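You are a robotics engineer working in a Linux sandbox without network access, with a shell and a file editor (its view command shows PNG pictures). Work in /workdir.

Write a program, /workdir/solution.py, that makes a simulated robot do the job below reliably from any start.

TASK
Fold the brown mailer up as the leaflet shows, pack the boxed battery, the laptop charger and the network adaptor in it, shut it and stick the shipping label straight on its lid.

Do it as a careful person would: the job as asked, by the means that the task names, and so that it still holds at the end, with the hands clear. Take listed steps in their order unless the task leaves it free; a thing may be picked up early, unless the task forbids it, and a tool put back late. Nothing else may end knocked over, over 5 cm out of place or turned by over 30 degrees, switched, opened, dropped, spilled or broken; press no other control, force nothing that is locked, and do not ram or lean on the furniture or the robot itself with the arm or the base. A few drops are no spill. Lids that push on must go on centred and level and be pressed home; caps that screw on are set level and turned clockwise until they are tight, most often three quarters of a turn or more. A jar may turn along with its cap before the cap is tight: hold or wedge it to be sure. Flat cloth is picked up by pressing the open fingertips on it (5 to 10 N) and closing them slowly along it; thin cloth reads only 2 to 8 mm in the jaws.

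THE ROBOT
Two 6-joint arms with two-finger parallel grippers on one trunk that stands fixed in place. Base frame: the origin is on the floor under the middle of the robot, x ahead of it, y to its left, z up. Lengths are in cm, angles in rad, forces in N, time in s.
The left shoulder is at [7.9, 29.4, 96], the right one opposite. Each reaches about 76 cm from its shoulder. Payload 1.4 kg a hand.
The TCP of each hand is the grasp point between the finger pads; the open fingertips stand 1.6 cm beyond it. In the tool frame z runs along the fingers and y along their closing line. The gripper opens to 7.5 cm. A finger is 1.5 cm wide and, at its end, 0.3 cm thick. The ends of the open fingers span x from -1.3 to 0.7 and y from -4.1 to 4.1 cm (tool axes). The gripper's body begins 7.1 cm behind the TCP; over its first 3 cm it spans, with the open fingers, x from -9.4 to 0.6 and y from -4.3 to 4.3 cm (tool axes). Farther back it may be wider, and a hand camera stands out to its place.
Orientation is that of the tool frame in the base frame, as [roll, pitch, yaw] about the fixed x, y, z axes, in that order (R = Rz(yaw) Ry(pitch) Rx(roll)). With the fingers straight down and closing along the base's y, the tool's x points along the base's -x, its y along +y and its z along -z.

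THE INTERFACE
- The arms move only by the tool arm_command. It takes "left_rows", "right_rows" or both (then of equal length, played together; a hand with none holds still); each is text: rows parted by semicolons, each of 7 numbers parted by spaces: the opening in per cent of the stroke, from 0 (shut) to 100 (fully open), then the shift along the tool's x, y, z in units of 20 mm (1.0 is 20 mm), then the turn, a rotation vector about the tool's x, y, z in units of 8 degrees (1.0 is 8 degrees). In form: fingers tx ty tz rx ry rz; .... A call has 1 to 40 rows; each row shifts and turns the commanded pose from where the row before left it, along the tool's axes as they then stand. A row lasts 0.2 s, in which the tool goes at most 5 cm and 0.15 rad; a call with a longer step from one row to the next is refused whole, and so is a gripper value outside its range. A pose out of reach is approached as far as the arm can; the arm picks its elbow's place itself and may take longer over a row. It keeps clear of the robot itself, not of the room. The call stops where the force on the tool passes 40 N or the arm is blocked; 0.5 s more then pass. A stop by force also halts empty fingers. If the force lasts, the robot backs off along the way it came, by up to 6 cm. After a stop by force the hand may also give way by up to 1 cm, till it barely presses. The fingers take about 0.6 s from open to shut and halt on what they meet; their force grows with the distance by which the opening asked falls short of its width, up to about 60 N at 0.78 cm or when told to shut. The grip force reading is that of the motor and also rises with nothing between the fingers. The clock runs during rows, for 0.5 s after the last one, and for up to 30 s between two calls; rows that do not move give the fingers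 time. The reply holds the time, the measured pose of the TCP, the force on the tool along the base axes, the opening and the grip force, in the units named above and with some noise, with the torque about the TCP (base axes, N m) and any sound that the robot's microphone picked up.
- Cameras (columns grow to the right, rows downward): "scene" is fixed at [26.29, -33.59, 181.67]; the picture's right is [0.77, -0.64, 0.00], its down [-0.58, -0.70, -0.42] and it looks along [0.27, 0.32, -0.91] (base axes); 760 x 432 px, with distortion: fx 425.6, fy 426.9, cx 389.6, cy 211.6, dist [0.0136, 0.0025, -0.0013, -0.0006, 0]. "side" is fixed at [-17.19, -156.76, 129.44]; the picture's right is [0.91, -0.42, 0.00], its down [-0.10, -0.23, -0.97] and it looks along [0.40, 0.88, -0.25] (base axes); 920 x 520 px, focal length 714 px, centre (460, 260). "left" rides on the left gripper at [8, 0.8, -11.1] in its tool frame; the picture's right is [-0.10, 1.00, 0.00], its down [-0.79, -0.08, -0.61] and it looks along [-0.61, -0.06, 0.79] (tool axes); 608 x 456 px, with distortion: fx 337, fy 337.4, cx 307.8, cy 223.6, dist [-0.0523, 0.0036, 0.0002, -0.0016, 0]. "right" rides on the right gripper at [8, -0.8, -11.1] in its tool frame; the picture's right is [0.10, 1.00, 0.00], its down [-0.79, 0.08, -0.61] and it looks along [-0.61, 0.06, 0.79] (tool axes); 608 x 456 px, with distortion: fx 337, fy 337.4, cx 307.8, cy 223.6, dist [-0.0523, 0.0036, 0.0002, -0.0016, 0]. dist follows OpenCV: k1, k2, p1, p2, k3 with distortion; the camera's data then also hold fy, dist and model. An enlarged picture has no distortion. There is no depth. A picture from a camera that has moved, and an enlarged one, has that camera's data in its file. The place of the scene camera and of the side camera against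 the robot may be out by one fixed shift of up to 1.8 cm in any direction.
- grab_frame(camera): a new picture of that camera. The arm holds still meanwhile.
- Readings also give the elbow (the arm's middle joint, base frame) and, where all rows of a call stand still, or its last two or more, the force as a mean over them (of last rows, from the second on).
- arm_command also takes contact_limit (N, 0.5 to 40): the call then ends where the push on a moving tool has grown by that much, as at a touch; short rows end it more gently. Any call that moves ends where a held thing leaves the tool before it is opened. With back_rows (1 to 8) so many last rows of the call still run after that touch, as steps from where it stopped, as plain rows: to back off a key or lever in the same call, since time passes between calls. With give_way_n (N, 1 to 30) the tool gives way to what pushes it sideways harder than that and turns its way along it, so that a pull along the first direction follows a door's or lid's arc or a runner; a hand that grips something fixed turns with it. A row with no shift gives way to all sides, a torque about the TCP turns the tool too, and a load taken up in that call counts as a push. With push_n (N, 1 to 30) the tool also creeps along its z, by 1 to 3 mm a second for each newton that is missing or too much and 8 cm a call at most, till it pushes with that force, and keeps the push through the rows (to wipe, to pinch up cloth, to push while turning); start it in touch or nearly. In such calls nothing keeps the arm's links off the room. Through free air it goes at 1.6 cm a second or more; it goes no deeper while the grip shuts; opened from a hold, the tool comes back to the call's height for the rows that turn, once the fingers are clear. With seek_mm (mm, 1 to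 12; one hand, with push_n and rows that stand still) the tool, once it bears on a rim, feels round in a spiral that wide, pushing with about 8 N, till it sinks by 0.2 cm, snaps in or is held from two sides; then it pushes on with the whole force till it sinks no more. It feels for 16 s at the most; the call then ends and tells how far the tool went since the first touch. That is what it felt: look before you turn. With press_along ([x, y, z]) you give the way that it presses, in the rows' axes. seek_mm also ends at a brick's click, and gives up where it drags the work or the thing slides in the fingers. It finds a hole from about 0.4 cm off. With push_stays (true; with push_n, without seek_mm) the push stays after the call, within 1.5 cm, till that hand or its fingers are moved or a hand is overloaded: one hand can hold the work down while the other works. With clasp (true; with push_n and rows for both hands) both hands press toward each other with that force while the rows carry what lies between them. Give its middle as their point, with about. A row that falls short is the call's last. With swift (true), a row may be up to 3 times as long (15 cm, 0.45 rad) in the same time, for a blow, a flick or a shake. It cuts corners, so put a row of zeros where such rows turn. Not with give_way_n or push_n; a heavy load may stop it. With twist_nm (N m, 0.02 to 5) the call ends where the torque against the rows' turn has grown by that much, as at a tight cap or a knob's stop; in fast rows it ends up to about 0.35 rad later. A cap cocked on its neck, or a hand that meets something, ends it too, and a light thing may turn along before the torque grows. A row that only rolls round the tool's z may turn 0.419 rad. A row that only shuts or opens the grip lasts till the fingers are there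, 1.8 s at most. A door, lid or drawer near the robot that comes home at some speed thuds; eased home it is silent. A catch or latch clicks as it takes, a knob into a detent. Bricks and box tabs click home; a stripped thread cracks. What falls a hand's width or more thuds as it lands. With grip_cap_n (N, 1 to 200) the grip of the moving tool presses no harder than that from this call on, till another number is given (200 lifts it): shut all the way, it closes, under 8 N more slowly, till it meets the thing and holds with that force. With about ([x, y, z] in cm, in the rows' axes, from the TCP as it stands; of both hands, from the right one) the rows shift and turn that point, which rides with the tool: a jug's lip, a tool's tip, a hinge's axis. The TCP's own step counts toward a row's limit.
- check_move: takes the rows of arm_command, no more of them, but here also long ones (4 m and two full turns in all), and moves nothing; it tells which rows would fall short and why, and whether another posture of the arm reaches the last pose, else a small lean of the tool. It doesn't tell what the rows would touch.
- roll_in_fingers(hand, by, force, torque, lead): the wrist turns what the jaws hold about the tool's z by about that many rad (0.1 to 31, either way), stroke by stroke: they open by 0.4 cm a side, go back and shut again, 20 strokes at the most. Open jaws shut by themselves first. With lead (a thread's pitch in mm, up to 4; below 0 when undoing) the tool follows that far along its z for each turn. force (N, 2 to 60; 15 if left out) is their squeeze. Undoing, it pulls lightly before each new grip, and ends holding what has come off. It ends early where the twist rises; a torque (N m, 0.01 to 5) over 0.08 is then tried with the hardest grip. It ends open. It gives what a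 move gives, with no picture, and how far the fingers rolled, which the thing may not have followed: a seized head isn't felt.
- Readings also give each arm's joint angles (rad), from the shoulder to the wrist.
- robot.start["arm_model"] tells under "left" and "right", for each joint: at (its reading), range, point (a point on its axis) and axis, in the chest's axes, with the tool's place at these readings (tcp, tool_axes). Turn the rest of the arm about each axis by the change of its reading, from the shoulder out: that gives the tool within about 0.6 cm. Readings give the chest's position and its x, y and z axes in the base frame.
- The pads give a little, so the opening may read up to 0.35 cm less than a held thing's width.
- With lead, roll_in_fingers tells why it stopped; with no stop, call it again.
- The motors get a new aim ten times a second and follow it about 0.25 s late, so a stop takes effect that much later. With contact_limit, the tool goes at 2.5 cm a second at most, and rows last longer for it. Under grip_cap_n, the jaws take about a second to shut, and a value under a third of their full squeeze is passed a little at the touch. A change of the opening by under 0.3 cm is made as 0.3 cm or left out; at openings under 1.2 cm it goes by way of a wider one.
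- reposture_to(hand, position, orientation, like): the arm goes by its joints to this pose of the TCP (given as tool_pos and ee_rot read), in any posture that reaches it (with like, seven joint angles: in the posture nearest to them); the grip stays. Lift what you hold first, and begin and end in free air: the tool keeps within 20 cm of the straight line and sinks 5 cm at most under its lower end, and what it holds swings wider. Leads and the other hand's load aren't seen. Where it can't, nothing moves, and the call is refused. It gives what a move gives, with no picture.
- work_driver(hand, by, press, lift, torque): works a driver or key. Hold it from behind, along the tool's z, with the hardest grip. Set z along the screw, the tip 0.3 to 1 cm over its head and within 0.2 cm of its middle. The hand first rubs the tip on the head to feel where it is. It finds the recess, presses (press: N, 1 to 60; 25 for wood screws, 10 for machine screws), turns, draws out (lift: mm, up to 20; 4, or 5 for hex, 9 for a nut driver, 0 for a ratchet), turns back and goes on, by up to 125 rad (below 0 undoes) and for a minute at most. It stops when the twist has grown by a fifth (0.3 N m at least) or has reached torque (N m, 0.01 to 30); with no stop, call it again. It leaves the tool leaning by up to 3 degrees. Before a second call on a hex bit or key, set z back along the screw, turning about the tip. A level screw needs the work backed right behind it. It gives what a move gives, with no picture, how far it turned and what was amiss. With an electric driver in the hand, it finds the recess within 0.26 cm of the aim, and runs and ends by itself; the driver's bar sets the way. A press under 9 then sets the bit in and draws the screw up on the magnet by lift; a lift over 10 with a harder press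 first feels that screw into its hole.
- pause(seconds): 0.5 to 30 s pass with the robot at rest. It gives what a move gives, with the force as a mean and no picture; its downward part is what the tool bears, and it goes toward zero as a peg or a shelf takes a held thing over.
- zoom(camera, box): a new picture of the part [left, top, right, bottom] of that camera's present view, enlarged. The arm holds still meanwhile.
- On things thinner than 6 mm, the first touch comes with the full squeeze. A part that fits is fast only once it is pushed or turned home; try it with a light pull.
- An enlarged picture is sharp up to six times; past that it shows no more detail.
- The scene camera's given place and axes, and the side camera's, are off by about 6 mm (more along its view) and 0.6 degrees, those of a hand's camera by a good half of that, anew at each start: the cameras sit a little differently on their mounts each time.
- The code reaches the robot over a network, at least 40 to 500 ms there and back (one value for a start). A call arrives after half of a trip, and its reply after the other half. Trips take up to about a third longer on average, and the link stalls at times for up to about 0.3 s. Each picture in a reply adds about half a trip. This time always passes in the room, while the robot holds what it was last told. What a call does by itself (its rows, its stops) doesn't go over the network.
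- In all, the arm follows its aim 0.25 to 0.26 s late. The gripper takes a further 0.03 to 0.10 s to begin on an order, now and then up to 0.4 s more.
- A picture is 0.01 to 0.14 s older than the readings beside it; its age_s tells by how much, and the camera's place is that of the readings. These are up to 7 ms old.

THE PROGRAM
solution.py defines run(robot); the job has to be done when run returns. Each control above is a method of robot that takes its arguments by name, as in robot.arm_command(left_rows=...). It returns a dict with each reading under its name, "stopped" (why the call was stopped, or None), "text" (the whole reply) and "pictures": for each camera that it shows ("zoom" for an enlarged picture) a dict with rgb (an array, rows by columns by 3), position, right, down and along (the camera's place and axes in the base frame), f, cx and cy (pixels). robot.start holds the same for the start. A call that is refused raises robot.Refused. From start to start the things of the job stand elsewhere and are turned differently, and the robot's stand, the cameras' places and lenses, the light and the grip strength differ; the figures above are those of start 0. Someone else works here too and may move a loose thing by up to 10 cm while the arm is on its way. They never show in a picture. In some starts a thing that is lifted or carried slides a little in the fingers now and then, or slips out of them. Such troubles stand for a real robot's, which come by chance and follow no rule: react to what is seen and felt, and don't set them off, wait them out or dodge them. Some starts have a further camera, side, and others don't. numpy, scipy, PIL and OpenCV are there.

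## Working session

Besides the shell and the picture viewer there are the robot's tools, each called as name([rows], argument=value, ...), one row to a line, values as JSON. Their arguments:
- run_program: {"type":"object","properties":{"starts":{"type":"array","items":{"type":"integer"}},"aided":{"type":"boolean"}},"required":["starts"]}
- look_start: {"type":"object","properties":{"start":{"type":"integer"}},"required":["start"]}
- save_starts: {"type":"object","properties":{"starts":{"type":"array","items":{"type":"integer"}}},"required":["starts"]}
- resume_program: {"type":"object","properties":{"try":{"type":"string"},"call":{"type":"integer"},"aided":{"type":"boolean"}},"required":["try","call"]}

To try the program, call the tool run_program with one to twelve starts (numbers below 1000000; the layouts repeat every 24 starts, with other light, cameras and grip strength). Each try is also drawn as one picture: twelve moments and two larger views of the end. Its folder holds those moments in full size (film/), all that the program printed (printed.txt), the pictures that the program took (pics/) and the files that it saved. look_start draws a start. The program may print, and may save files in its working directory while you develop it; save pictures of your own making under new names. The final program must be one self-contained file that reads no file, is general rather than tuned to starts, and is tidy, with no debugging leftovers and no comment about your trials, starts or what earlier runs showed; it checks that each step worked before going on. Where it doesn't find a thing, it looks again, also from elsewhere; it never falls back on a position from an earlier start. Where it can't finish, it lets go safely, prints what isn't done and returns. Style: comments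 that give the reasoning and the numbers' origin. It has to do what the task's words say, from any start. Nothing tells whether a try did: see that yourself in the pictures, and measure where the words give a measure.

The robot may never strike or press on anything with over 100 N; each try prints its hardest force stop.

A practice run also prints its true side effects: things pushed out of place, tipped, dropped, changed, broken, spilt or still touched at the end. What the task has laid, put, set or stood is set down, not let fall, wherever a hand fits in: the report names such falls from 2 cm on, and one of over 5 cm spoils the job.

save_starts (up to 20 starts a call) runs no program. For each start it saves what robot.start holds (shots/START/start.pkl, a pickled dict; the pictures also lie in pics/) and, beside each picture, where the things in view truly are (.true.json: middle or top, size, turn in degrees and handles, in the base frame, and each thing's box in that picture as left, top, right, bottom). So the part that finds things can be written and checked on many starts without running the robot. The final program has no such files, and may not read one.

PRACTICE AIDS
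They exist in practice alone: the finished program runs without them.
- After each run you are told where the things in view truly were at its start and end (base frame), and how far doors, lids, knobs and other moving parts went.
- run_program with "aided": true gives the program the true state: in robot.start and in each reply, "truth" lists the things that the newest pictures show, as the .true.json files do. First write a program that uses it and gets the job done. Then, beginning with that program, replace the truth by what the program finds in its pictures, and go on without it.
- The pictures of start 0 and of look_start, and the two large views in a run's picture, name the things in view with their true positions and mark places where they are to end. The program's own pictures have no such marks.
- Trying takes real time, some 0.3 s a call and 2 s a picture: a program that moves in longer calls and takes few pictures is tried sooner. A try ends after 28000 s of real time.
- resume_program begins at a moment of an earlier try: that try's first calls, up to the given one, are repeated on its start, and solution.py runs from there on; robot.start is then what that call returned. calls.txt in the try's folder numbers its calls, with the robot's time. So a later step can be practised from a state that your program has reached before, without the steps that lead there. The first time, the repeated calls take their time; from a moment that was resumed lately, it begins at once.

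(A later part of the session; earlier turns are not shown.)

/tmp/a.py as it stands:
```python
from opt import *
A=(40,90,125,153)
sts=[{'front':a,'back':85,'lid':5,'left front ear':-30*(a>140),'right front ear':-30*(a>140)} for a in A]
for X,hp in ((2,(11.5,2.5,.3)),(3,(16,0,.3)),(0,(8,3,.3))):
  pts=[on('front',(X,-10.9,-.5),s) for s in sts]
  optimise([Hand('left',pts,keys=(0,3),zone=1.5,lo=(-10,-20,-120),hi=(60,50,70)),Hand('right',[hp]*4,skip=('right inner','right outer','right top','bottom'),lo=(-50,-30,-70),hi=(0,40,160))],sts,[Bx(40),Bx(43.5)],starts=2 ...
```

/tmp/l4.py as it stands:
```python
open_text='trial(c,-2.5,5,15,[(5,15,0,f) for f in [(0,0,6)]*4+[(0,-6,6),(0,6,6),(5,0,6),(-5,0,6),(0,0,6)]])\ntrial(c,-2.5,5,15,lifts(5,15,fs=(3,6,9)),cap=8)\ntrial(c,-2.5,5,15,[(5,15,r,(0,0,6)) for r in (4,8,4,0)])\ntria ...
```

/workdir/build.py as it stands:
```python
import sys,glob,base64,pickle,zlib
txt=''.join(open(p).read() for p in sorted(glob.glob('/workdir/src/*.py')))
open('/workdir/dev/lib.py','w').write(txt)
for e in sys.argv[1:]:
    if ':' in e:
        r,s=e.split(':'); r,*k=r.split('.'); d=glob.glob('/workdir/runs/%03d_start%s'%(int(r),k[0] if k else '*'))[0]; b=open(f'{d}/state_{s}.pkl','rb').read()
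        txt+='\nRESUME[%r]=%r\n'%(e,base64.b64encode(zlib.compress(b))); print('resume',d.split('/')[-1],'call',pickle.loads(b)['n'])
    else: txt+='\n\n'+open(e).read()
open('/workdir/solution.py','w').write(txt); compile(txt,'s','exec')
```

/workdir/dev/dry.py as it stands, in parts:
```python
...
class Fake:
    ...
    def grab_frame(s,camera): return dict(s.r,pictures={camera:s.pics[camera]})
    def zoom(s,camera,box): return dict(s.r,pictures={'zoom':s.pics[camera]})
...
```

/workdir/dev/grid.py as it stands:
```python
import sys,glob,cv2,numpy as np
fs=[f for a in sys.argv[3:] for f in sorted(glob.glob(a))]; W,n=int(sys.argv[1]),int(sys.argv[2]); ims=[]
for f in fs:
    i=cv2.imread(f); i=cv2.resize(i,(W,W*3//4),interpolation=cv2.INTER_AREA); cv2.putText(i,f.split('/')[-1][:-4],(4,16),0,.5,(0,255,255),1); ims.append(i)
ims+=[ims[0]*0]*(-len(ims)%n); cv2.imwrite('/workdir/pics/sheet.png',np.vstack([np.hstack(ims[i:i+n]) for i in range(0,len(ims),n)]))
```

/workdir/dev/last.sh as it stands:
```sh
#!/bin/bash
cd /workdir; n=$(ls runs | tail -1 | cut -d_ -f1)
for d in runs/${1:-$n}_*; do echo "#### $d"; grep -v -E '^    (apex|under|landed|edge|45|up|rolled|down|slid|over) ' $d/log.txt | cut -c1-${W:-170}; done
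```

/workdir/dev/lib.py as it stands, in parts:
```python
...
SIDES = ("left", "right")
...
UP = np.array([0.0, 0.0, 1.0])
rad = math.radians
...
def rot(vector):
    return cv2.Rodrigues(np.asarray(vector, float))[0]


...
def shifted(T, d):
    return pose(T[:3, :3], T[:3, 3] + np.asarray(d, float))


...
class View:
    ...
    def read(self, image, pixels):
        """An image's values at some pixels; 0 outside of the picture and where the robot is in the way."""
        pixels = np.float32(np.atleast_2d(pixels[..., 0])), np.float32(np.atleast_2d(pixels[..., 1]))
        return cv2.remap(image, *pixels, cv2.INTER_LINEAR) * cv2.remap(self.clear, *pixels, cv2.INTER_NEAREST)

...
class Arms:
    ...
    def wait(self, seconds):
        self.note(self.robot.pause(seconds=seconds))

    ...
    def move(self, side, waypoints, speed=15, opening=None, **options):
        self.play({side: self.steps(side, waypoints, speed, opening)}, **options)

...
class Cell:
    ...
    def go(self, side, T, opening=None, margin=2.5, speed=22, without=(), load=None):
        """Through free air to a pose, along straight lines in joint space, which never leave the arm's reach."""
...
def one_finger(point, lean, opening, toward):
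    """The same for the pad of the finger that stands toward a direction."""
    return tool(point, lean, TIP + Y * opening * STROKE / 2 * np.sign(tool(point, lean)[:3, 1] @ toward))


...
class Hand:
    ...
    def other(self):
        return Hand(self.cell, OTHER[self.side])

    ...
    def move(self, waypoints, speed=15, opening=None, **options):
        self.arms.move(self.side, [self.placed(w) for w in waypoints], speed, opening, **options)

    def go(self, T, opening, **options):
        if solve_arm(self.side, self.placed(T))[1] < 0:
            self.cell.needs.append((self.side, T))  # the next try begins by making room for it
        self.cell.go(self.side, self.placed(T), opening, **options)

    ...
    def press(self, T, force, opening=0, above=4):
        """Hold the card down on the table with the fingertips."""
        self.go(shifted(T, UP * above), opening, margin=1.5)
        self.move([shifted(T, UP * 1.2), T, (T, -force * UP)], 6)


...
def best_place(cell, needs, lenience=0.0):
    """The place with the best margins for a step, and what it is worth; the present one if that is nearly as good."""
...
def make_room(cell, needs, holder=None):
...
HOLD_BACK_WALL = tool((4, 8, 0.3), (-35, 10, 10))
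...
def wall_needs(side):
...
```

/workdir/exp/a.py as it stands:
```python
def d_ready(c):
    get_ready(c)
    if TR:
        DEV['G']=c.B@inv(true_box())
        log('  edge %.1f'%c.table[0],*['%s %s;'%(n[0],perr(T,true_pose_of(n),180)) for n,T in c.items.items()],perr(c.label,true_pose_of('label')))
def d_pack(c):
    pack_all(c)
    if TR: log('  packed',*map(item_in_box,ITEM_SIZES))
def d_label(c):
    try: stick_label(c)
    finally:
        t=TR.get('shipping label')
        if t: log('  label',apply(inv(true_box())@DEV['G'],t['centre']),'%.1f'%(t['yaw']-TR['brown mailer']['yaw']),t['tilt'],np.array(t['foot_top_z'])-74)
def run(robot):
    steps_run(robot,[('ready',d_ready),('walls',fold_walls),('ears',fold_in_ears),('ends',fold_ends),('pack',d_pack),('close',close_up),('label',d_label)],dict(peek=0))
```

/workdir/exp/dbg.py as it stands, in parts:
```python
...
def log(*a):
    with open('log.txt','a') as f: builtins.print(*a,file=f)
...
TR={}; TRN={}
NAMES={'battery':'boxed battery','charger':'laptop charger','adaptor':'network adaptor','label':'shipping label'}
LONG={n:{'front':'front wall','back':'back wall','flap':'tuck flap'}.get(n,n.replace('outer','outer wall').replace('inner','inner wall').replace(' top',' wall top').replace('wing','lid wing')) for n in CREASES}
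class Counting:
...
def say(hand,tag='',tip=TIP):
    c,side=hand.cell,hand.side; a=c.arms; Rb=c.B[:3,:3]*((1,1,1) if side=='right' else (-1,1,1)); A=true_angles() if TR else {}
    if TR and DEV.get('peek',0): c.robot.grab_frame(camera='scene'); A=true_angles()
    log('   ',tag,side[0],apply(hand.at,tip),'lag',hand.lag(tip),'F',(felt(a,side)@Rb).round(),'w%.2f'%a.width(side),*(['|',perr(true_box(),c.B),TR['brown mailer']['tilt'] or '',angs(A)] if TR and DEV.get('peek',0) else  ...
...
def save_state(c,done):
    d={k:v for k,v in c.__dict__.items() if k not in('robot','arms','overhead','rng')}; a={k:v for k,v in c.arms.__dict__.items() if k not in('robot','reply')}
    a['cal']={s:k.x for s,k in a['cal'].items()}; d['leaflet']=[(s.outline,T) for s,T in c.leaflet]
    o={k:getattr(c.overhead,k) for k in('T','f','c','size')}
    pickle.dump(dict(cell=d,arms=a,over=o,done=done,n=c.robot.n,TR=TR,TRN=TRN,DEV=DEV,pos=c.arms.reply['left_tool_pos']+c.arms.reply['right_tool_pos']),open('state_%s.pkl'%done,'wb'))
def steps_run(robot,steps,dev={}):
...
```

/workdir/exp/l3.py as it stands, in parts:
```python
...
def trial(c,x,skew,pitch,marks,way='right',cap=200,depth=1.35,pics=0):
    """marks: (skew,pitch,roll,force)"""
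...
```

```bash
cd /workdir; sed -n '/== ears/,$p' runs/122_start0/log.txt | cut -c1-140; echo '#### 1'; cut -c1-140 runs/122_start1/log.txt | head -50; cat src/65_pack.py
```

```text
== ears n330 t729 p74 cpu31 40.1 0.7 -86 
    under r [24.  -1.8  0.2] lag [-0.7 -0.2  0.3] F [-2.  1. -1.] w0.00
    apex r [ 9.5 -2.3 13.2] lag [ 0.1  0.3 -0.1] F [-1.  0. -0.] w0.00
  see 348 b80 ro44
   place 39.7 1.3 -85 -> 40.5 0.0 -89 3.0
  see 351 
  see 364 f83
    under l [23.6 -2.   0.2] lag [-0.3  0.   0.3] F [-1.  0. -0.] w0.00
    apex l [ 9.5 -2.1 13.4] lag [ 0.1  0.1 -0.3] F [-1. -0. -1.] w0.00
  see 386 b79 lo45
    up l [ 9.   0.9 13.4] lag [ 0.2 -0.1 -0.3] F [-0. -0. -0.] w0.00
    rolled l [9.  1.9 6.4] lag [-0.   0.5  0. ] F [-0.  2. -5.] w7.50
    shut l [10.   2.7  2.8] lag [-0.  -0.2 -0.2] F [-0.  0. -1.] w0.84
    locked 32 l [10.6  1.6  1.2] lag [-0.6  0.9  1. ] F [  1.   5. -27.] w0.88
  see 413 b80 lo53 lt59/42 li55/67
    rolled l [6.8 1.6 7.3] lag [ 0.4 -0.1 -0.3] F [-2. -0.  0.] w7.50
    shut l [10.   2.3  2.6] lag [ 0.   0.2 -0.1] F [-0.  1. -2.] w0.84
    422 heard: click
    locked 28 l [10.2  1.7  1.5] lag [-0.2  0.8  0.8] F [  1.   5. -25.] w1.64
  see 435 b77 lo90 lt90 li90
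  see 448 f86
    apex r [ 8.8  4.4 19.5] lag [-0.1 -0.7  0.2] F [ 1. -3.  1.] w0.00
    up r [ 9.2  0.5 13.1] lag [0.  0.3 0. ] F [-2.  1. -1.] w0.00
    rolled r [9.3 1.6 5.9] lag [-0.3  0.8  0.6] F [ 1.  1. -3.] w7.50
    shut r [9.9 2.5 3.1] lag [ 0.1 -0.  -0.6] F [-1.  3. -5.] w0.84
    466 heard: click
    locked 5 r [10.1  2.   1.7] lag [-0.1  0.5  0.6] F [ 1. -0. -2.] w1.64
  see 479 b81/74 ro91 rt90/81 ri90/99
== ends n480 t1045 p96 cpu43 40.8 0.5 -91 
    apex r [ 7.9 10.1 11.4] lag [-0.9  0.6  1.7] F [-1.  3. -2.] w0.00
  see 495 b60 l8
    apex r [ 7.9 11.  10.7] lag [-0.9  0.5  1.5] F [-1.  2. -2.] w0.00
  see 510 b60 l3
    apex r [ 7.9 11.4  9.7] lag [-0.9  0.7  1.7] F [-2.  3. -3.] w0.00
  see 525 b51 l10/4
FAIL pack Trouble('could not open the lid')
#### 1
  edge 25.3 b -0.1 -0.1 0.3; c -0.6 -0.9 1.5; a -0.1 -0.4 -1.1; -0.6 0.5 0.2
== ready n59 t116 p20 cpu6 47.5 -4.7 -110 
   place 47.5 -4.7 -110 -> 42.0 0.0 -89 3.0
   aside battery 57.3 27.5 23
   pick battery 1 est -0.1 0.1 0.1 true -0.2 -0.2 -0.7
    grip battery l [34.2 -1.8  0.9] lag [-0.2 -0.4 -0.2] F [0. 0. 0.] w5.57
   place 47.5 -4.7 -110 -> 42.0 0.0 -89 3.0
   slide 11 11 3.8
    down l [13.  12.5  0.3] lag [-0.1  0.  -0.2] F [-1.  1. -7.] w0.00
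    down r [12.6 12.7 -0.1] lag [ 0.3 -0.2  0.2] F [ 0.  0. -5.] w0.00
    slid l [13.3 13.3 -0. ] lag [-0.4 -0.8  0.1] F [ 2. -4. -3.] w0.00
    slid r [11.8 12.1 -0.1] lag [1.1 0.5 0.2] F [-2.  1. -4.] w0.00
  see 90 
   aside charger 47.6 41.5 2
   pick charger 1 est -0.0 -0.1 -0.2 true -0.2 -0.5 -0.7
    grip charger l [42.1  4.   0.7] lag [0.1 0.1 0. ] F [ 0.  0. -1.] w4.38
    landed r [  4.4 -12.2   0.2] lag [-0.4  0.6  0.4] F [ 0.  1. -7.] w3.38
    edge r [  4.6 -10.6   0.4] lag [-0.6  0.1  0.2] F [-0.  7. -3.] w3.45
    45 r [ 3.8 -3.  13.1] lag [ 0.3 -2.6 -0.6] F [ 0.  0. -1.] w3.40
    landed r [  4.3 -12.2   0.1] lag [-0.2  0.5  0.4] F [ 0.  0. -7.] w3.38
    edge r [  4.4 -10.6   0.5] lag [-0.4  0.1 -0. ] F [-0.  7. -4.] w3.46
    45 r [ 3.8 -2.9 13.2] lag [ 0.2 -2.6 -0.6] F [-0.  1. -1.] w3.40
    landed r [  4.3 -12.2   0.1] lag [-0.3  0.5  0.4] F [ 0.  0. -7.] w3.38
    edge r [  4.6 -10.6   0.3] lag [-0.5  0.1  0.2] F [-0.  7. -2.] w3.46
    45 r [ 3.9 -3.1 13.1] lag [ 0.1 -2.4 -0.5] F [ 0.  1. -1.] w3.40
    landed r [  4.5 -12.3   0.2] lag [-0.4  0.6  0.4] F [-0.  1. -7.] w3.38
    edge r [  4.8 -10.6   0.3] lag [-0.7  0.1  0.2] F [-1.  7. -2.] w3.45
    45 r [ 3.8 -3.1 13.2] lag [ 0.2 -2.5 -0.6] F [ 0.  1. -1.] w3.40
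    under r [  5.2 -10.8   0.6] lag [-0.2  0.2 -0.1] F [-1.  2. -3.] w0.00
    apex r [ 4.8 -5.9  5.5] lag [0.2 0.5 0.2] F [-1.  3. -3.] w0.00
  see 153 f2 b-1
    landed r [  4.5 -12.3   0.2] lag [-0.5  0.6  0.3] F [-0.  1. -7.] w3.38
    edge r [  4.8 -10.3   0.4] lag [-0.7 -0.2  0.1] F [-0.  6. -2.] w3.45
    45 r [ 3.8 -3.1 13.2] lag [ 0.2 -2.4 -0.6] F [ 0.  1. -1.] w3.40
    landed r [  4.6 -12.4   0.1] lag [-0.5  0.7  0.4] F [ 0.  1. -7.] w3.38
    edge r [  4.7 -10.3   0.4] lag [-0.7 -0.2  0.1] F [-1.  6. -2.] w3.45
    45 r [ 4. -3. 13.] lag [ 0.  -2.5 -0.5] F [-0.  0. -1.] w3.40
    landed r [  4.5 -12.3   0.2] lag [-0.5  0.6  0.3] F [ 0.  0. -7.] w3.38
    edge r [ 4.  -8.1  1.4] lag [ 0.1 -2.4 -0.8] F [-0.  2. -2.] w3.40
    landed r [  4.6 -12.4   0.1] lag [-0.6  0.7  0.4] F [-0.  1. -7.] w3.38
    edge r [ 4.  -8.2  1.3] lag [-0.  -2.3 -0.8] F [-0.  3. -2.] w3.40
    under r [  5.3 -10.9   0.6] lag [-0.3  0.3 -0.1] F [-1.  3. -4.] w0.00
    apex r [ 4.9 -5.6  5.7] lag [0.1 0.2 0. ] F [-1.  3. -3.] w0.00
  see 198 f1 b-1
    landed r [  4.5 -12.3   0.1] lag [-0.5  0.6  0.4] F [ 0.  0. -7.] w3.38
    edge r [  4.8 -10.3   0.4] lag [-0.8 -0.2  0.1] F [-0.  6. -2.] w3.45
    45 r [ 4.  -3.1 13.1] lag [ 0.1 -2.4 -0.5] F [ 0.  0. -1.] w3.40
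    landed r [  4.5 -12.4   0.1] lag [-0.5  0.7  0.4] F [ 0.  1. -7.] w3.38
    edge r [  4.8 -10.3   0.4] lag [-0.8 -0.2  0.1] F [-0.  6. -2.] w3.45
    45 r [ 4.  -3.1 13.1] lag [ 0.  -2.4 -0.6] F [-0.  0. -1.] w3.40


# ---------------------------------------------------------------------------
# Packing
# ---------------------------------------------------------------------------
LID_BACK = Fold("lid", "lid", (7, 20.2, 0.55), {0: (-46, 52, 63)}, -24, UPRIGHT)
# Where each item is let go in the mailer's frame (x, y, z, turn): the battery fills the bottom, and the charger
# and the adaptor lie side by side on it. Beside the battery the fingers touch the walls before it is quite down.
BERTHS = {"battery": (0, 0, 0.8, 0), "charger": (-2.6, 0.2, 2.1, 0), "adaptor": (5.3, 0.4, 2.1, 90)}


def lean_lid_back(cell, hand, count):
    pinch(hand.other)
    first = LID_BACK.pose(cell.angles["lid"] + 15)
    hand.go(shifted(first, (5, -5, 2)), 0)
    hand.move([first])
    hand.move(LID_BACK.sweep((cell.angles["lid"] + 15, 0), (cell.angles["lid"], 0), (-30, 1), (-48 - 8 * count, 1.2)), 8)
    cell.arms.wait(3)
    say(hand, "apex")
    hand.move(LID_BACK.sweep((-48, 1), (-5, 0)), 12)
    cell.angles["lid"] = -20
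    hand.leave((5, -6, 2))


def open_wide(cell):
    """The upright lid would be in the way of a hand that reaches into the box."""
    hand = Hand(cell, "right")
    make_room(cell, [("left", on_front_wall(88)), ("right", LID_BACK.pose(-48)), ("right", LID_BACK.pose(15))]
              + [(side, tool((0, 0, 2), (-15, 0, 90))) for side in SIDES], "left")
    fold_until(cell, "open the lid", lambda: cell.angles["lid"] < -11, ["lid", "back"], lambda n: lean_lid_back(cell, hand, n))
    unpinch(cell)


def berth(cell, name, turn=0):
    x, y, z, yaw = BERTHS[name]
    return cell.B @ flat_pose(x, y, rad(yaw + turn), z)


def put_in(cell, name):
    arms, best = cell.arms, (-9, None)
    for (worth, side, G), turn in itertools.product(pick_options(cell, name, cell.items[name]), (0, 180)):
        goal = berth(cell, name, turn)
        # Inside the box the fingers have no room to spare, so the pose is rated from higher up.
        rate = cell.rater(side, ITEM_SIZES[name][1] / STROKE, [name])
        margin = min(rate([shifted(goal @ G, UP * 3), shifted(goal @ G, UP * 9)]) + 1, 15 * solve_arm(side, goal @ G)[1])
        if margin > 1.1 and min(margin, 2) + worth > best[0]:
            best = (min(margin, 2) + worth, side, G, goal)
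    if best[1] is None:
        box = Floor(cell, [(block(46, 36, 1), cell.B)])
        return put_aside(cell, name, box, box)
    _, side, G, goal = best
    pick_up(cell, name, side, G)
    # The lid leans back, so the way in is straight down from just above the walls.
    up = UP * (9.8 - BERTHS[name][2])
    cell.go(side, shifted(goal @ G, up), margin=1.5, speed=14, load=as_load(name, G))
    push = arms.settle(side, carrying=True) * (1, 1, 0)
    # The lid's wings come down on the battery unless it lies within 0.8 cm of the middle.
    views = views_of_load(cell, side, (12, -20, 30))
    held = refit_item(views, name, arms.at(side) @ inv(G))
    audit_item(cell, "load", views, name, arms.at(side) @ inv(G), held)
    T = goal @ inv(held) @ arms.at(side)
    arms.move(side, [(shifted(T, up), push)] * 2 + [(shifted(T, UP * 3), push)], 4, carrying=True)
    push = arms.settle(side, carrying=True) * (1, 1, 0) if arms.lag(side)[2] > -1.2 else push
    arms.move(side, [(T, push)] * 2, 4, carrying=True)
    say(Hand(cell, side), "down")
    if arms.lag(side)[2] < -1.2 or arms.width(side) < 1:
        arms.move(side, [shifted(T, up)], 5, carrying=True)
        raise Trouble("the %s did not go in" % name)
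    let_go(cell, side, (ITEM_SIZES[name][1] + (0.35 if name == "battery" else 0.6)) / STROKE)
    cell.packed.append(name)
    cell.go_home(side)


def pack(cell, name):
    def attempt(count):
        locate(cell, name)
        put_in(cell, name)

    until(cell, "pack the " + name, lambda: name in cell.packed, attempt, lambda: inspect(cell, []), 8)
```

```bash
cd /workdir; for d in runs/116_start2 runs/116_start4 runs/122_start0 runs/122_start3 runs/122_start5 runs/114_start0; do echo $d; grep -E '^    (landed|edge|45) ' $d/log.txt | cut -c1-100; done; ls runs/122_start1/film; sed -n 95,125p runs/122_start1/calls.txt | cut -c1-120
```

```text
runs/116_start2
    landed r [  4.8 -12.4  -0.3] lag [-0.8  0.7  0.8] F [ 0. -0. -5.] w3.42
    edge r [  4.7 -10.2   0.1] lag [-0.6 -0.3  0.4] F [-0.  5. -0.] w3.44
    45 r [ 4.5 -4.8 12.3] lag [-0.5 -0.7  0.2] F [-0.  4. -1.] w3.43
runs/116_start4
    landed l [  4.7 -12.5  -0.3] lag [-0.7  0.9  0.8] F [-0. -0. -4.] w3.42
    edge l [  4.3 -10.2   0.1] lag [-0.3 -0.3  0.4] F [-0.  5.  1.] w3.45
    45 l [ 4.3 -5.  12.2] lag [-0.3 -0.5  0.4] F [-0.  4. -0.] w3.42
runs/122_start0
    landed l [  4.4 -12.   -0.2] lag [-0.3  0.3  0.7] F [ 0. -1. -4.] w3.40
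    edge l [  4.1 -10.1  -0.1] lag [-0.1 -0.4  0.6] F [0. 5. 2.] w3.44
    45 l [ 4.2 -4.7 12.2] lag [-0.1 -0.8  0.4] F [-0.  3.  0.] w3.42
runs/122_start3
    landed r [  4.6 -12.5  -0.4] lag [-0.6  0.9  0.9] F [ 0.  0. -4.] w3.41
    edge r [ 4.2 -9.9  0. ] lag [-0.1 -0.6  0.5] F [-0.  4.  2.] w3.44
    45 r [ 4.2 -4.8 12. ] lag [-0.2 -0.7  0.5] F [-0.  3.  1.] w3.42
runs/122_start5
    landed r [  4.6 -12.5  -0.3] lag [-0.6  0.8  0.8] F [-0. -0. -4.] w3.40
    edge r [  4.3 -10.2   0.1] lag [-0.3 -0.3  0.4] F [-0.  5.  1.] w3.46
    45 r [ 4.1 -4.6 12.3] lag [-0.  -0.9  0.2] F [-0.  3. -0.] w3.43
runs/114_start0
    landed l [  4.5 -12.4  -0.2] lag [-0.5  0.7  0.7] F [ 0. -0. -4.] w3.40
    edge l [  4.2 -10.2   0.1] lag [-0.2 -0.3  0.4] F [0. 6. 1.] w3.44
    45 l [ 4.4 -5.1 12.4] lag [-0.4 -0.5  0.2] F [-1.  4. -1.] w3.42
00_0s.png
01_20s.png
02_46s.png
03_73s.png
04_98s.png
05_122s.png
06_169s.png
07_215s.png
08_267s.png
09_335s.png
10_416s.png
11_513s.png
95 188.3 s arm_command
96 189.4 s arm_command
97 190.6 s pause
98 190.7 s grab_frame
99 192.5 s arm_command
100 195.8 s arm_command
101 197.1 s arm_command
102 198.4 s arm_command
103 199.9 s arm_command
104 201.4 s arm_command
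105 203.4 s arm_command
106 206.8 s arm_command
107 206.9 s zoom
108 211.4 s arm_command
109 214.5 s arm_command
110 219.0 s arm_command
111 221.5 s arm_command
112 223.6 s arm_command
113 226.3 s arm_command
114 227.7 s arm_command
115 229.8 s arm_command
116 232.3 s arm_command
117 234.3 s arm_command
118 237.0 s arm_command
119 238.3 s arm_command
120 240.4 s arm_command
121 242.9 s arm_command
122 245.0 s arm_command
123 247.7 s arm_command
124 249.0 s arm_command
125 251.1 s arm_command
```

View /workdir/runs/122_start1/film.png

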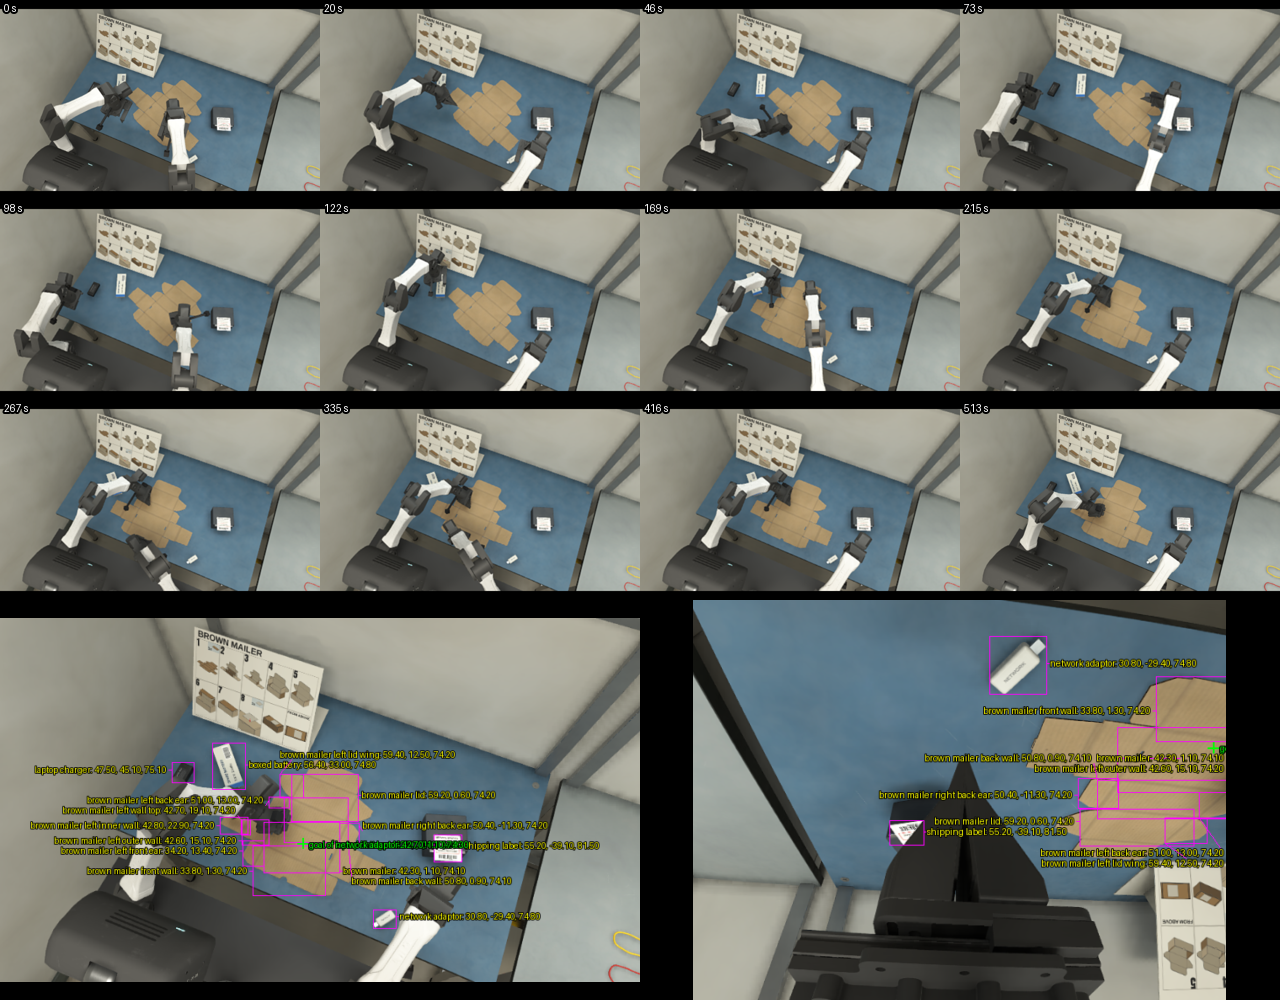

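```bash
cd /workdir; cat > exp/k.py <<'E'
def edge_at(angle,lean,radius=17.02,dz=0.05,op=45):
    return one_finger((4, 4.9 - radius * math.cos(rad(angle)), radius * math.sin(rad(angle)) + dz), lean, op, -Y)
def ktrial(hand,lean,fy,fz=2,pic=0,down=3,top=(1.5,3,6)):
    c=hand.cell; log('trial',lean,fy,fz); before=edge_at(0,lean,18.2)
    def show(t):
        c.robot.zoom(camera=hand.side,box=[200,150,420,315]) if pic else c.robot.grab_frame(camera=hand.side)
        fw=TR.get('front wall'); say(hand,t+' z%.2f'%(fw['centre'][2]-74 if TRN.get('front wall')==c.robot.n else -9)); 
    hand.go(shifted(before, UP * 3), 45, margin=1.5); hand.move([before, (before, -8 * UP), (before, -8 * UP)], 4)
    E=edge_at(0,lean); hand.move([(E,(0,2,-7)),(E,(0,fy+1,-6)),(E,(0,fy+1,-down))],3); show('e')
    for a in top: hand.move([(edge_at(a,lean),rot(-X*rad(a))@(0,fy,fz))]*2,6); show('a%g'%a)
    hand.move([edge_at(3,lean,19),shifted(before,UP*3)],6)
def d_k(c):
    hand = Hand(c, max(SIDES, key=lambda side: best_place(c, wall_needs(side))[1])); make_room(c, wall_needs(hand.side))
    hand.other.press(HOLD_BACK_WALL, 20); c.arms.wait(.5); save_state(c,'held')
def d_k2(c):
    hand=Hand(c,'right'); exec(open_text)
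def run(robot): steps_run(robot,[('ready',d_ready),('held',d_k),('k2',d_k2)])
E
cat > dev/x.sh <<'E'
#!/bin/bash
cd /workdir; python3 - <<P
open('/tmp/l4.py','w').write('open_text=%r\n'%open('/tmp/trial.py').read())
P
e=$1; shift; python3 build.py exp/dbg.py exp/trk.py exp/a.py exp/$e.py /tmp/l4.py "$@"
E
chmod +x dev/x.sh; cat > /tmp/trial.py <<'E'
ktrial(hand,(-6,16,90),6,pic=1)
ktrial(hand,(-6,16,90),10)
ktrial(hand,(-6,26,90),6,pic=1)
ktrial(hand,(-6,8,90),6)
ktrial(hand,(0,16,90),6)
ktrial(hand,(-14,16,90),6)
ktrial(hand,(-6,16,90),3)
E
dev/x.sh k 122.1:ready
```

```text
resume 122_start1 call 59
```

resume_program(try="122_start1", call=59, aided=true)

```text
start 1: the program ran to its end; ended at 308 s after 130 calls; force stops 0; side effects: sp box back is still touched; picture: runs/123_start1/film.png
truly, at the start (base frame, cm): brown mailer middle [47.5, -4.1, 74.1], turned -110.0 degrees; boxed battery middle [57.1, 28.3, 74.8], turned 23.0 degrees; brown mailer inside top [47.9, -4.3, 74.3], turned -110.0 degrees; laptop charger middle [47.9, 43.0, 75.1], turned 1.0 degrees; network adaptor middle [30.8, -29.4, 74.8], turned 145.0 degrees; shipping label middle [55.2, -39.1, 81.5], turned -70.0 degrees; brown mailer right front ear middle [35.4, -12.6, 74.1], turned to -0.0 degrees (shut 90.0, open 0.0); brown mailer left front ear middle [43.8, 10.2, 74.1], turned to -0.0 degrees (shut 90.0, open 0.0); brown mailer right wall top middle [41.3, -21.0, 74.1], turned to 0.0 degrees (shut 90.0, open 0.0); brown mailer right outer wall middle [42.6, -17.3, 74.1], turned to -0.0 degrees (shut 90.0, open 0.0); brown mailer right inner wall middle [39.9, -24.6, 74.1], turned to 0.0 degrees (shut 90.0, open 0.0); brown mailer front wall middle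 [39.5, -1.2, 74.1], turned to -0.0 degrees (shut 90.0, open 0.0); brown mailer left outer wall middle [52.3, 9.0, 74.1], turned to -0.0 degrees (shut 90.0, open 0.0); brown mailer right back ear middle [51.2, -18.4, 74.1], turned to 0.0 degrees (shut 90.0, open 0.0); brown mailer left wall top middle [53.7, 12.8, 74.1], turned to 0.0 degrees (shut 90.0, open 0.0); brown mailer left inner wall middle [55.1, 16.4, 74.1], turned to 0.0 degrees (shut 90.0, open 0.0)
truly, at the end (base frame, cm): brown mailer middle [42.8, 0.8, 74.2], turned -89.0 degrees; boxed battery middle [56.5, 33.0, 74.8], turned 45.0 degrees; brown mailer inside top [43.2, 0.8, 74.3], turned -89.0 degrees; laptop charger middle [47.2, 45.1, 75.1], turned 0.0 degrees; network adaptor middle [30.8, -29.4, 74.8], turned 145.0 degrees; shipping label middle [55.2, -39.1, 81.5], turned -70.0 degrees; brown mailer back wall middle [51.4, 0.9, 74.1], turned to -0.0 degrees (shut 90.0, open 0.0); brown mailer left back ear middle [51.1, 13.0, 74.2], turned to 0.2 degrees (shut 90.0, open 0.0); brown mailer front wall middle [34.3, 0.7, 74.2], turned to 0.5 degrees (shut 90.0, open 0.0); brown mailer lid middle [59.8, 0.9, 74.2], turned to 0.0 degrees (shut 90.0, open 0.0); brown mailer left lid wing middle [59.5, 12.8, 74.2], turned to 0.1 degrees (shut 90.0, open 0.0); brown mailer right front ear middle [34.6, -11.5, 74.2], turned to 0.0 degrees (shut 90.0, open 0.0); brown mailer left outer wall middle [42.7, 14.8, 74.2], turned to 0.4 degrees (shut 90.0, open 0.0); brown mailer left wall top middle [42.6, 18.7, 74.2], turned to -0.0 degrees (shut 90.0, open 0.0); brown mailer left front ear middle [34.3, 12.8, 74.2], turned to 0.0 degrees (shut 90.0, open 0.0); brown mailer right outer wall middle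 [43.0, -13.2, 74.2], turned to 0.4 degrees (shut 90.0, open 0.0)
truly, parts that move: brown mailer right front ear turns from 90 (shut) to 0 (open) degrees: -0 at the start, -0 to -0 on the way, 0 at the end; brown mailer left front ear turns from 90 (shut) to 0 (open) degrees: -0 at the start, -0 to -0 on the way, 0 at the end; brown mailer right wall top turns from 90 (shut) to 0 (open) degrees: 0 at the start, 0 to 0 on the way, 0 at the end; brown mailer right outer wall turns from 90 (shut) to 0 (open) degrees: -0 at the start, -0 to 0.8 on the way, 0.4 at the end; brown mailer right inner wall turns from 90 (shut) to 0 (open) degrees: 0 at the start, 0 to 0 on the way, 0 at the end; brown mailer front wall turns from 90 (shut) to 0 (open) degrees: -0 at the start, -0.1 to 2.2 on the way, 0.5 at the end; brown mailer left outer wall turns from 90 (shut) to 0 (open) degrees: -0 at the start, -0 to 0.9 on the way, 0.4 at the end; brown mailer right back ear turns from 90 (shut) to 0 (open) degrees: 0 at the start, 0 to 0 on the way, 0 at the end
```

```bash
cd /workdir; dev/last.sh | sed -n '/== held/,$p'; python3 dev/grid.py 360 4 $(ls runs/123_start1/pics/*zoom.png | tail -8)
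```

```text
== held n111 t216 p8 cpu4 42.6 0.6 -92 
trial (-6, 16, 90) 6 2
    e z0.20 r [  4.5 -10.6   0.3] lag [-0.5  0.1  0.2] F [-0.  7. -2.] w3.45
    a1.5 z0.40 r [  4.5 -10.6   0.7] lag [-0.5  0.1  0.2] F [-1.  6.  3.] w3.46
    a3 z0.80 r [  4.5 -10.5   1.2] lag [-0.5  0.1  0.2] F [-1.  6.  2.] w3.45
    a6 z1.40 r [  4.5 -10.5   2.1] lag [-0.5  0.1  0.2] F [-0.  6.  2.] w3.46
trial (-6, 16, 90) 10 2
    e z0.20 r [ 4.5 -9.8  0.6] lag [-0.4 -0.7 -0.1] F [-0. 10. -2.] w3.46
    a1.5 z0.20 r [ 2.6 -5.   3.8] lag [ 1.5 -5.5 -2.9] F [0. 1. 0.] w3.40
    a3 z0.20 r [ 2.5 -4.9  4.1] lag [ 1.5 -5.6 -2.7] F [ 0. -0.  2.] w3.40
    a6 z0.20 r [ 2.5 -4.7  5.1] lag [ 1.5 -5.7 -2.8] F [ 0. -0.  1.] w3.40
trial (-6, 26, 90) 6 2
    e z0.20 r [ 3.9 -8.1  1.9] lag [ 0.2 -2.5 -1.1] F [-0.  1. -1.] w3.40
    a1.5 z0.20 r [ 3.4 -7.6  3. ] lag [ 0.7 -3.  -1.8] F [ 0. -1.  2.] w3.40
    a3 z0.20 r [ 3.2 -7.4  3.6] lag [ 0.8 -3.1 -1.9] F [ 0. -1.  1.] w3.40
    a6 z0.20 r [ 3.4 -7.4  4.4] lag [ 0.7 -3.1 -1.8] F [ 0. -1.  1.] w3.40
trial (-6, 8, 90) 6 2
    e z0.20 r [ 4.3 -9.8  0.2] lag [-0.3 -0.6  0.1] F [-0.  6. -1.] w3.45
    a1.5 z0.20 r [ 2.8 -6.9  2.1] lag [ 1.2 -3.5 -1.3] F [0. 1. 1.] w3.40
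    a3 z0.20 r [ 2.6 -6.8  2.4] lag [ 1.4 -3.7 -1.2] F [1. 0. 2.] w3.40
    a6 z0.20 r [ 2.6 -6.6  3.3] lag [ 1.4 -3.8 -1.2] F [ 1. -0.  2.] w3.40
trial (0, 16, 90) 6 2
    e z0.20 r [ 4.2 -9.9  0.3] lag [-0.2 -0.6  0.2] F [ 0.  5. -1.] w3.45
    a1.5 z0.60 r [ 4.1 -9.9  1. ] lag [-0.1 -0.6 -0.1] F [-0.  5.  3.] w3.45
    a3 z0.90 r [ 4.1 -9.9  1.4] lag [-0.1 -0.6 -0. ] F [-0.  5.  3.] w3.45
    a6 z0.20 r [ 3.4 -7.7  3.3] lag [ 0.6 -2.7 -1. ] F [-0.  1.  2.] w3.40
trial (-14, 16, 90) 6 2
    e z0.20 r [ 4.  -8.1  1.5] lag [ 0.  -2.4 -1. ] F [-1.  3. -3.] w3.40
    a1.5 z0.20 r [ 2.8 -6.8  3. ] lag [ 1.3 -3.7 -2.1] F [0. 0. 1.] w3.40
    a3 z0.20 r [ 2.8 -6.6  3.5] lag [ 1.3 -3.9 -2.1] F [ 0. -0.  1.] w3.40
    a6 z0.20 r [ 2.9 -6.6  4.2] lag [ 1.1 -3.8 -1.9] F [ 1. -1.  2.] w3.40
trial (-6, 16, 90) 3 2
    e z0.20 r [ 3.9 -9.2  1.2] lag [ 0.1 -1.3 -0.6] F [-1.  2. -4.] w3.40
    a1.5 z0.20 r [ 3.4 -8.5  1.9] lag [ 0.7 -2.  -0.9] F [-0. -0.  1.] w3.40
    a3 z0.20 r [ 3.3 -8.5  2.3] lag [ 0.7 -2.  -0.9] F [ 0. -0.  1.] w3.40
    a6 z0.20 r [ 3.3 -8.4  3.2] lag [ 0.7 -2.  -0.9] F [ 0. -0.  1.] w3.40
== k2 n189 t307 p36 cpu6 42.6 0.6 -92 
```

View /workdir/pics/sheet.png

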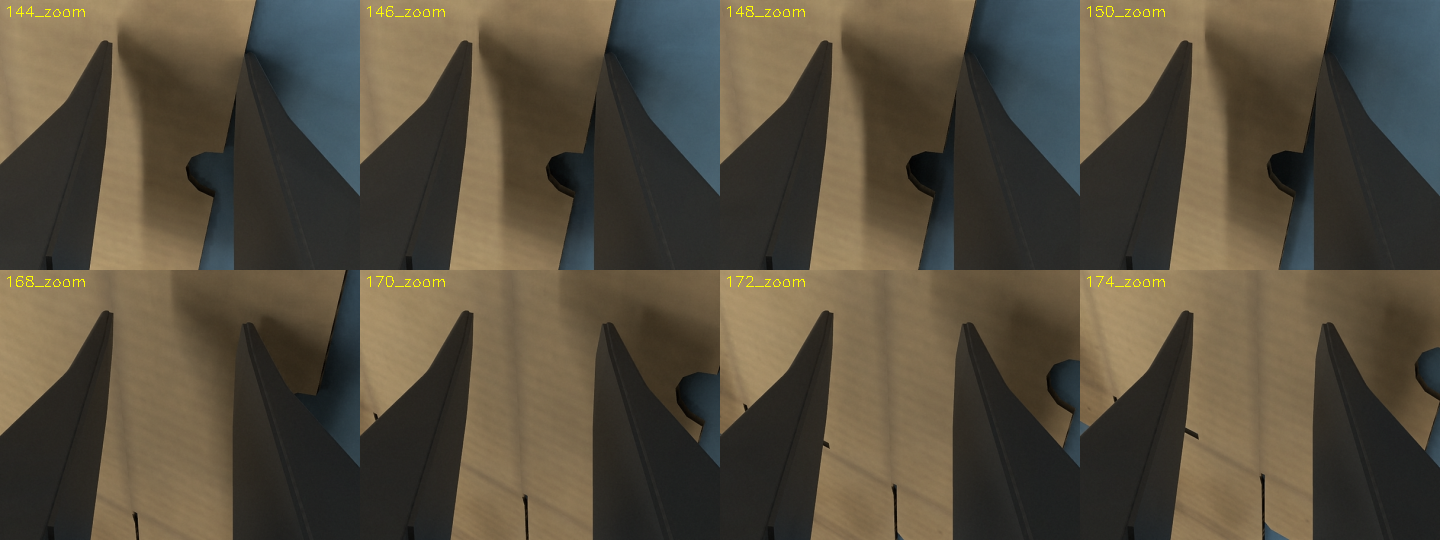

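```bash
cd /workdir; ls; wc -l src/*.py; cat build.py; ls runs | tail -20
```

```text
build.py
dev
exp
old
pics
runs
shots
solution.py
src
start0
   210 src/10_geom.py
    82 src/20_mailer.py
    65 src/25_body.py
   180 src/28_vision.py
   181 src/30_motion.py
   162 src/40_cell.py
   230 src/45_survey.py
   128 src/48_track.py
   164 src/50_hand.py
   187 src/53_items.py
   169 src/56_place.py
   352 src/60_fold.py
    79 src/65_pack.py
   152 src/70_close.py
   156 src/80_label.py
    54 src/90_run.py
  2551 total
import sys,glob,base64,pickle,zlib
txt=''.join(open(p).read() for p in sorted(glob.glob('/workdir/src/*.py')))
open('/workdir/dev/lib.py','w').write(txt)
for e in sys.argv[1:]:
    if ':' in e:
        r,s=e.split(':'); r,*k=r.split('.'); d=glob.glob('/workdir/runs/%03d_start%s'%(int(r),k[0] if k else '*'))[0]; b=open(f'{d}/state_{s}.pkl','rb').read()
        txt+='\nRESUME[%r]=%r\n'%(e,base64.b64encode(zlib.compress(b))); print('resume',d.split('/')[-1],'call',pickle.loads(b)['n'])
    else: txt+='\n\n'+open(e).read()
open('/workdir/solution.py','w').write(txt); compile(txt,'s','exec')
115_start2
115_start3
115_start4
115_start5
115_start6
115_start7
115_start8
115_start9
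116_start2
116_start4
117_start4
118_start4
119_start4
120_start4
121_start4
122_start0
122_start1
122_start3
122_start5
123_start1
```

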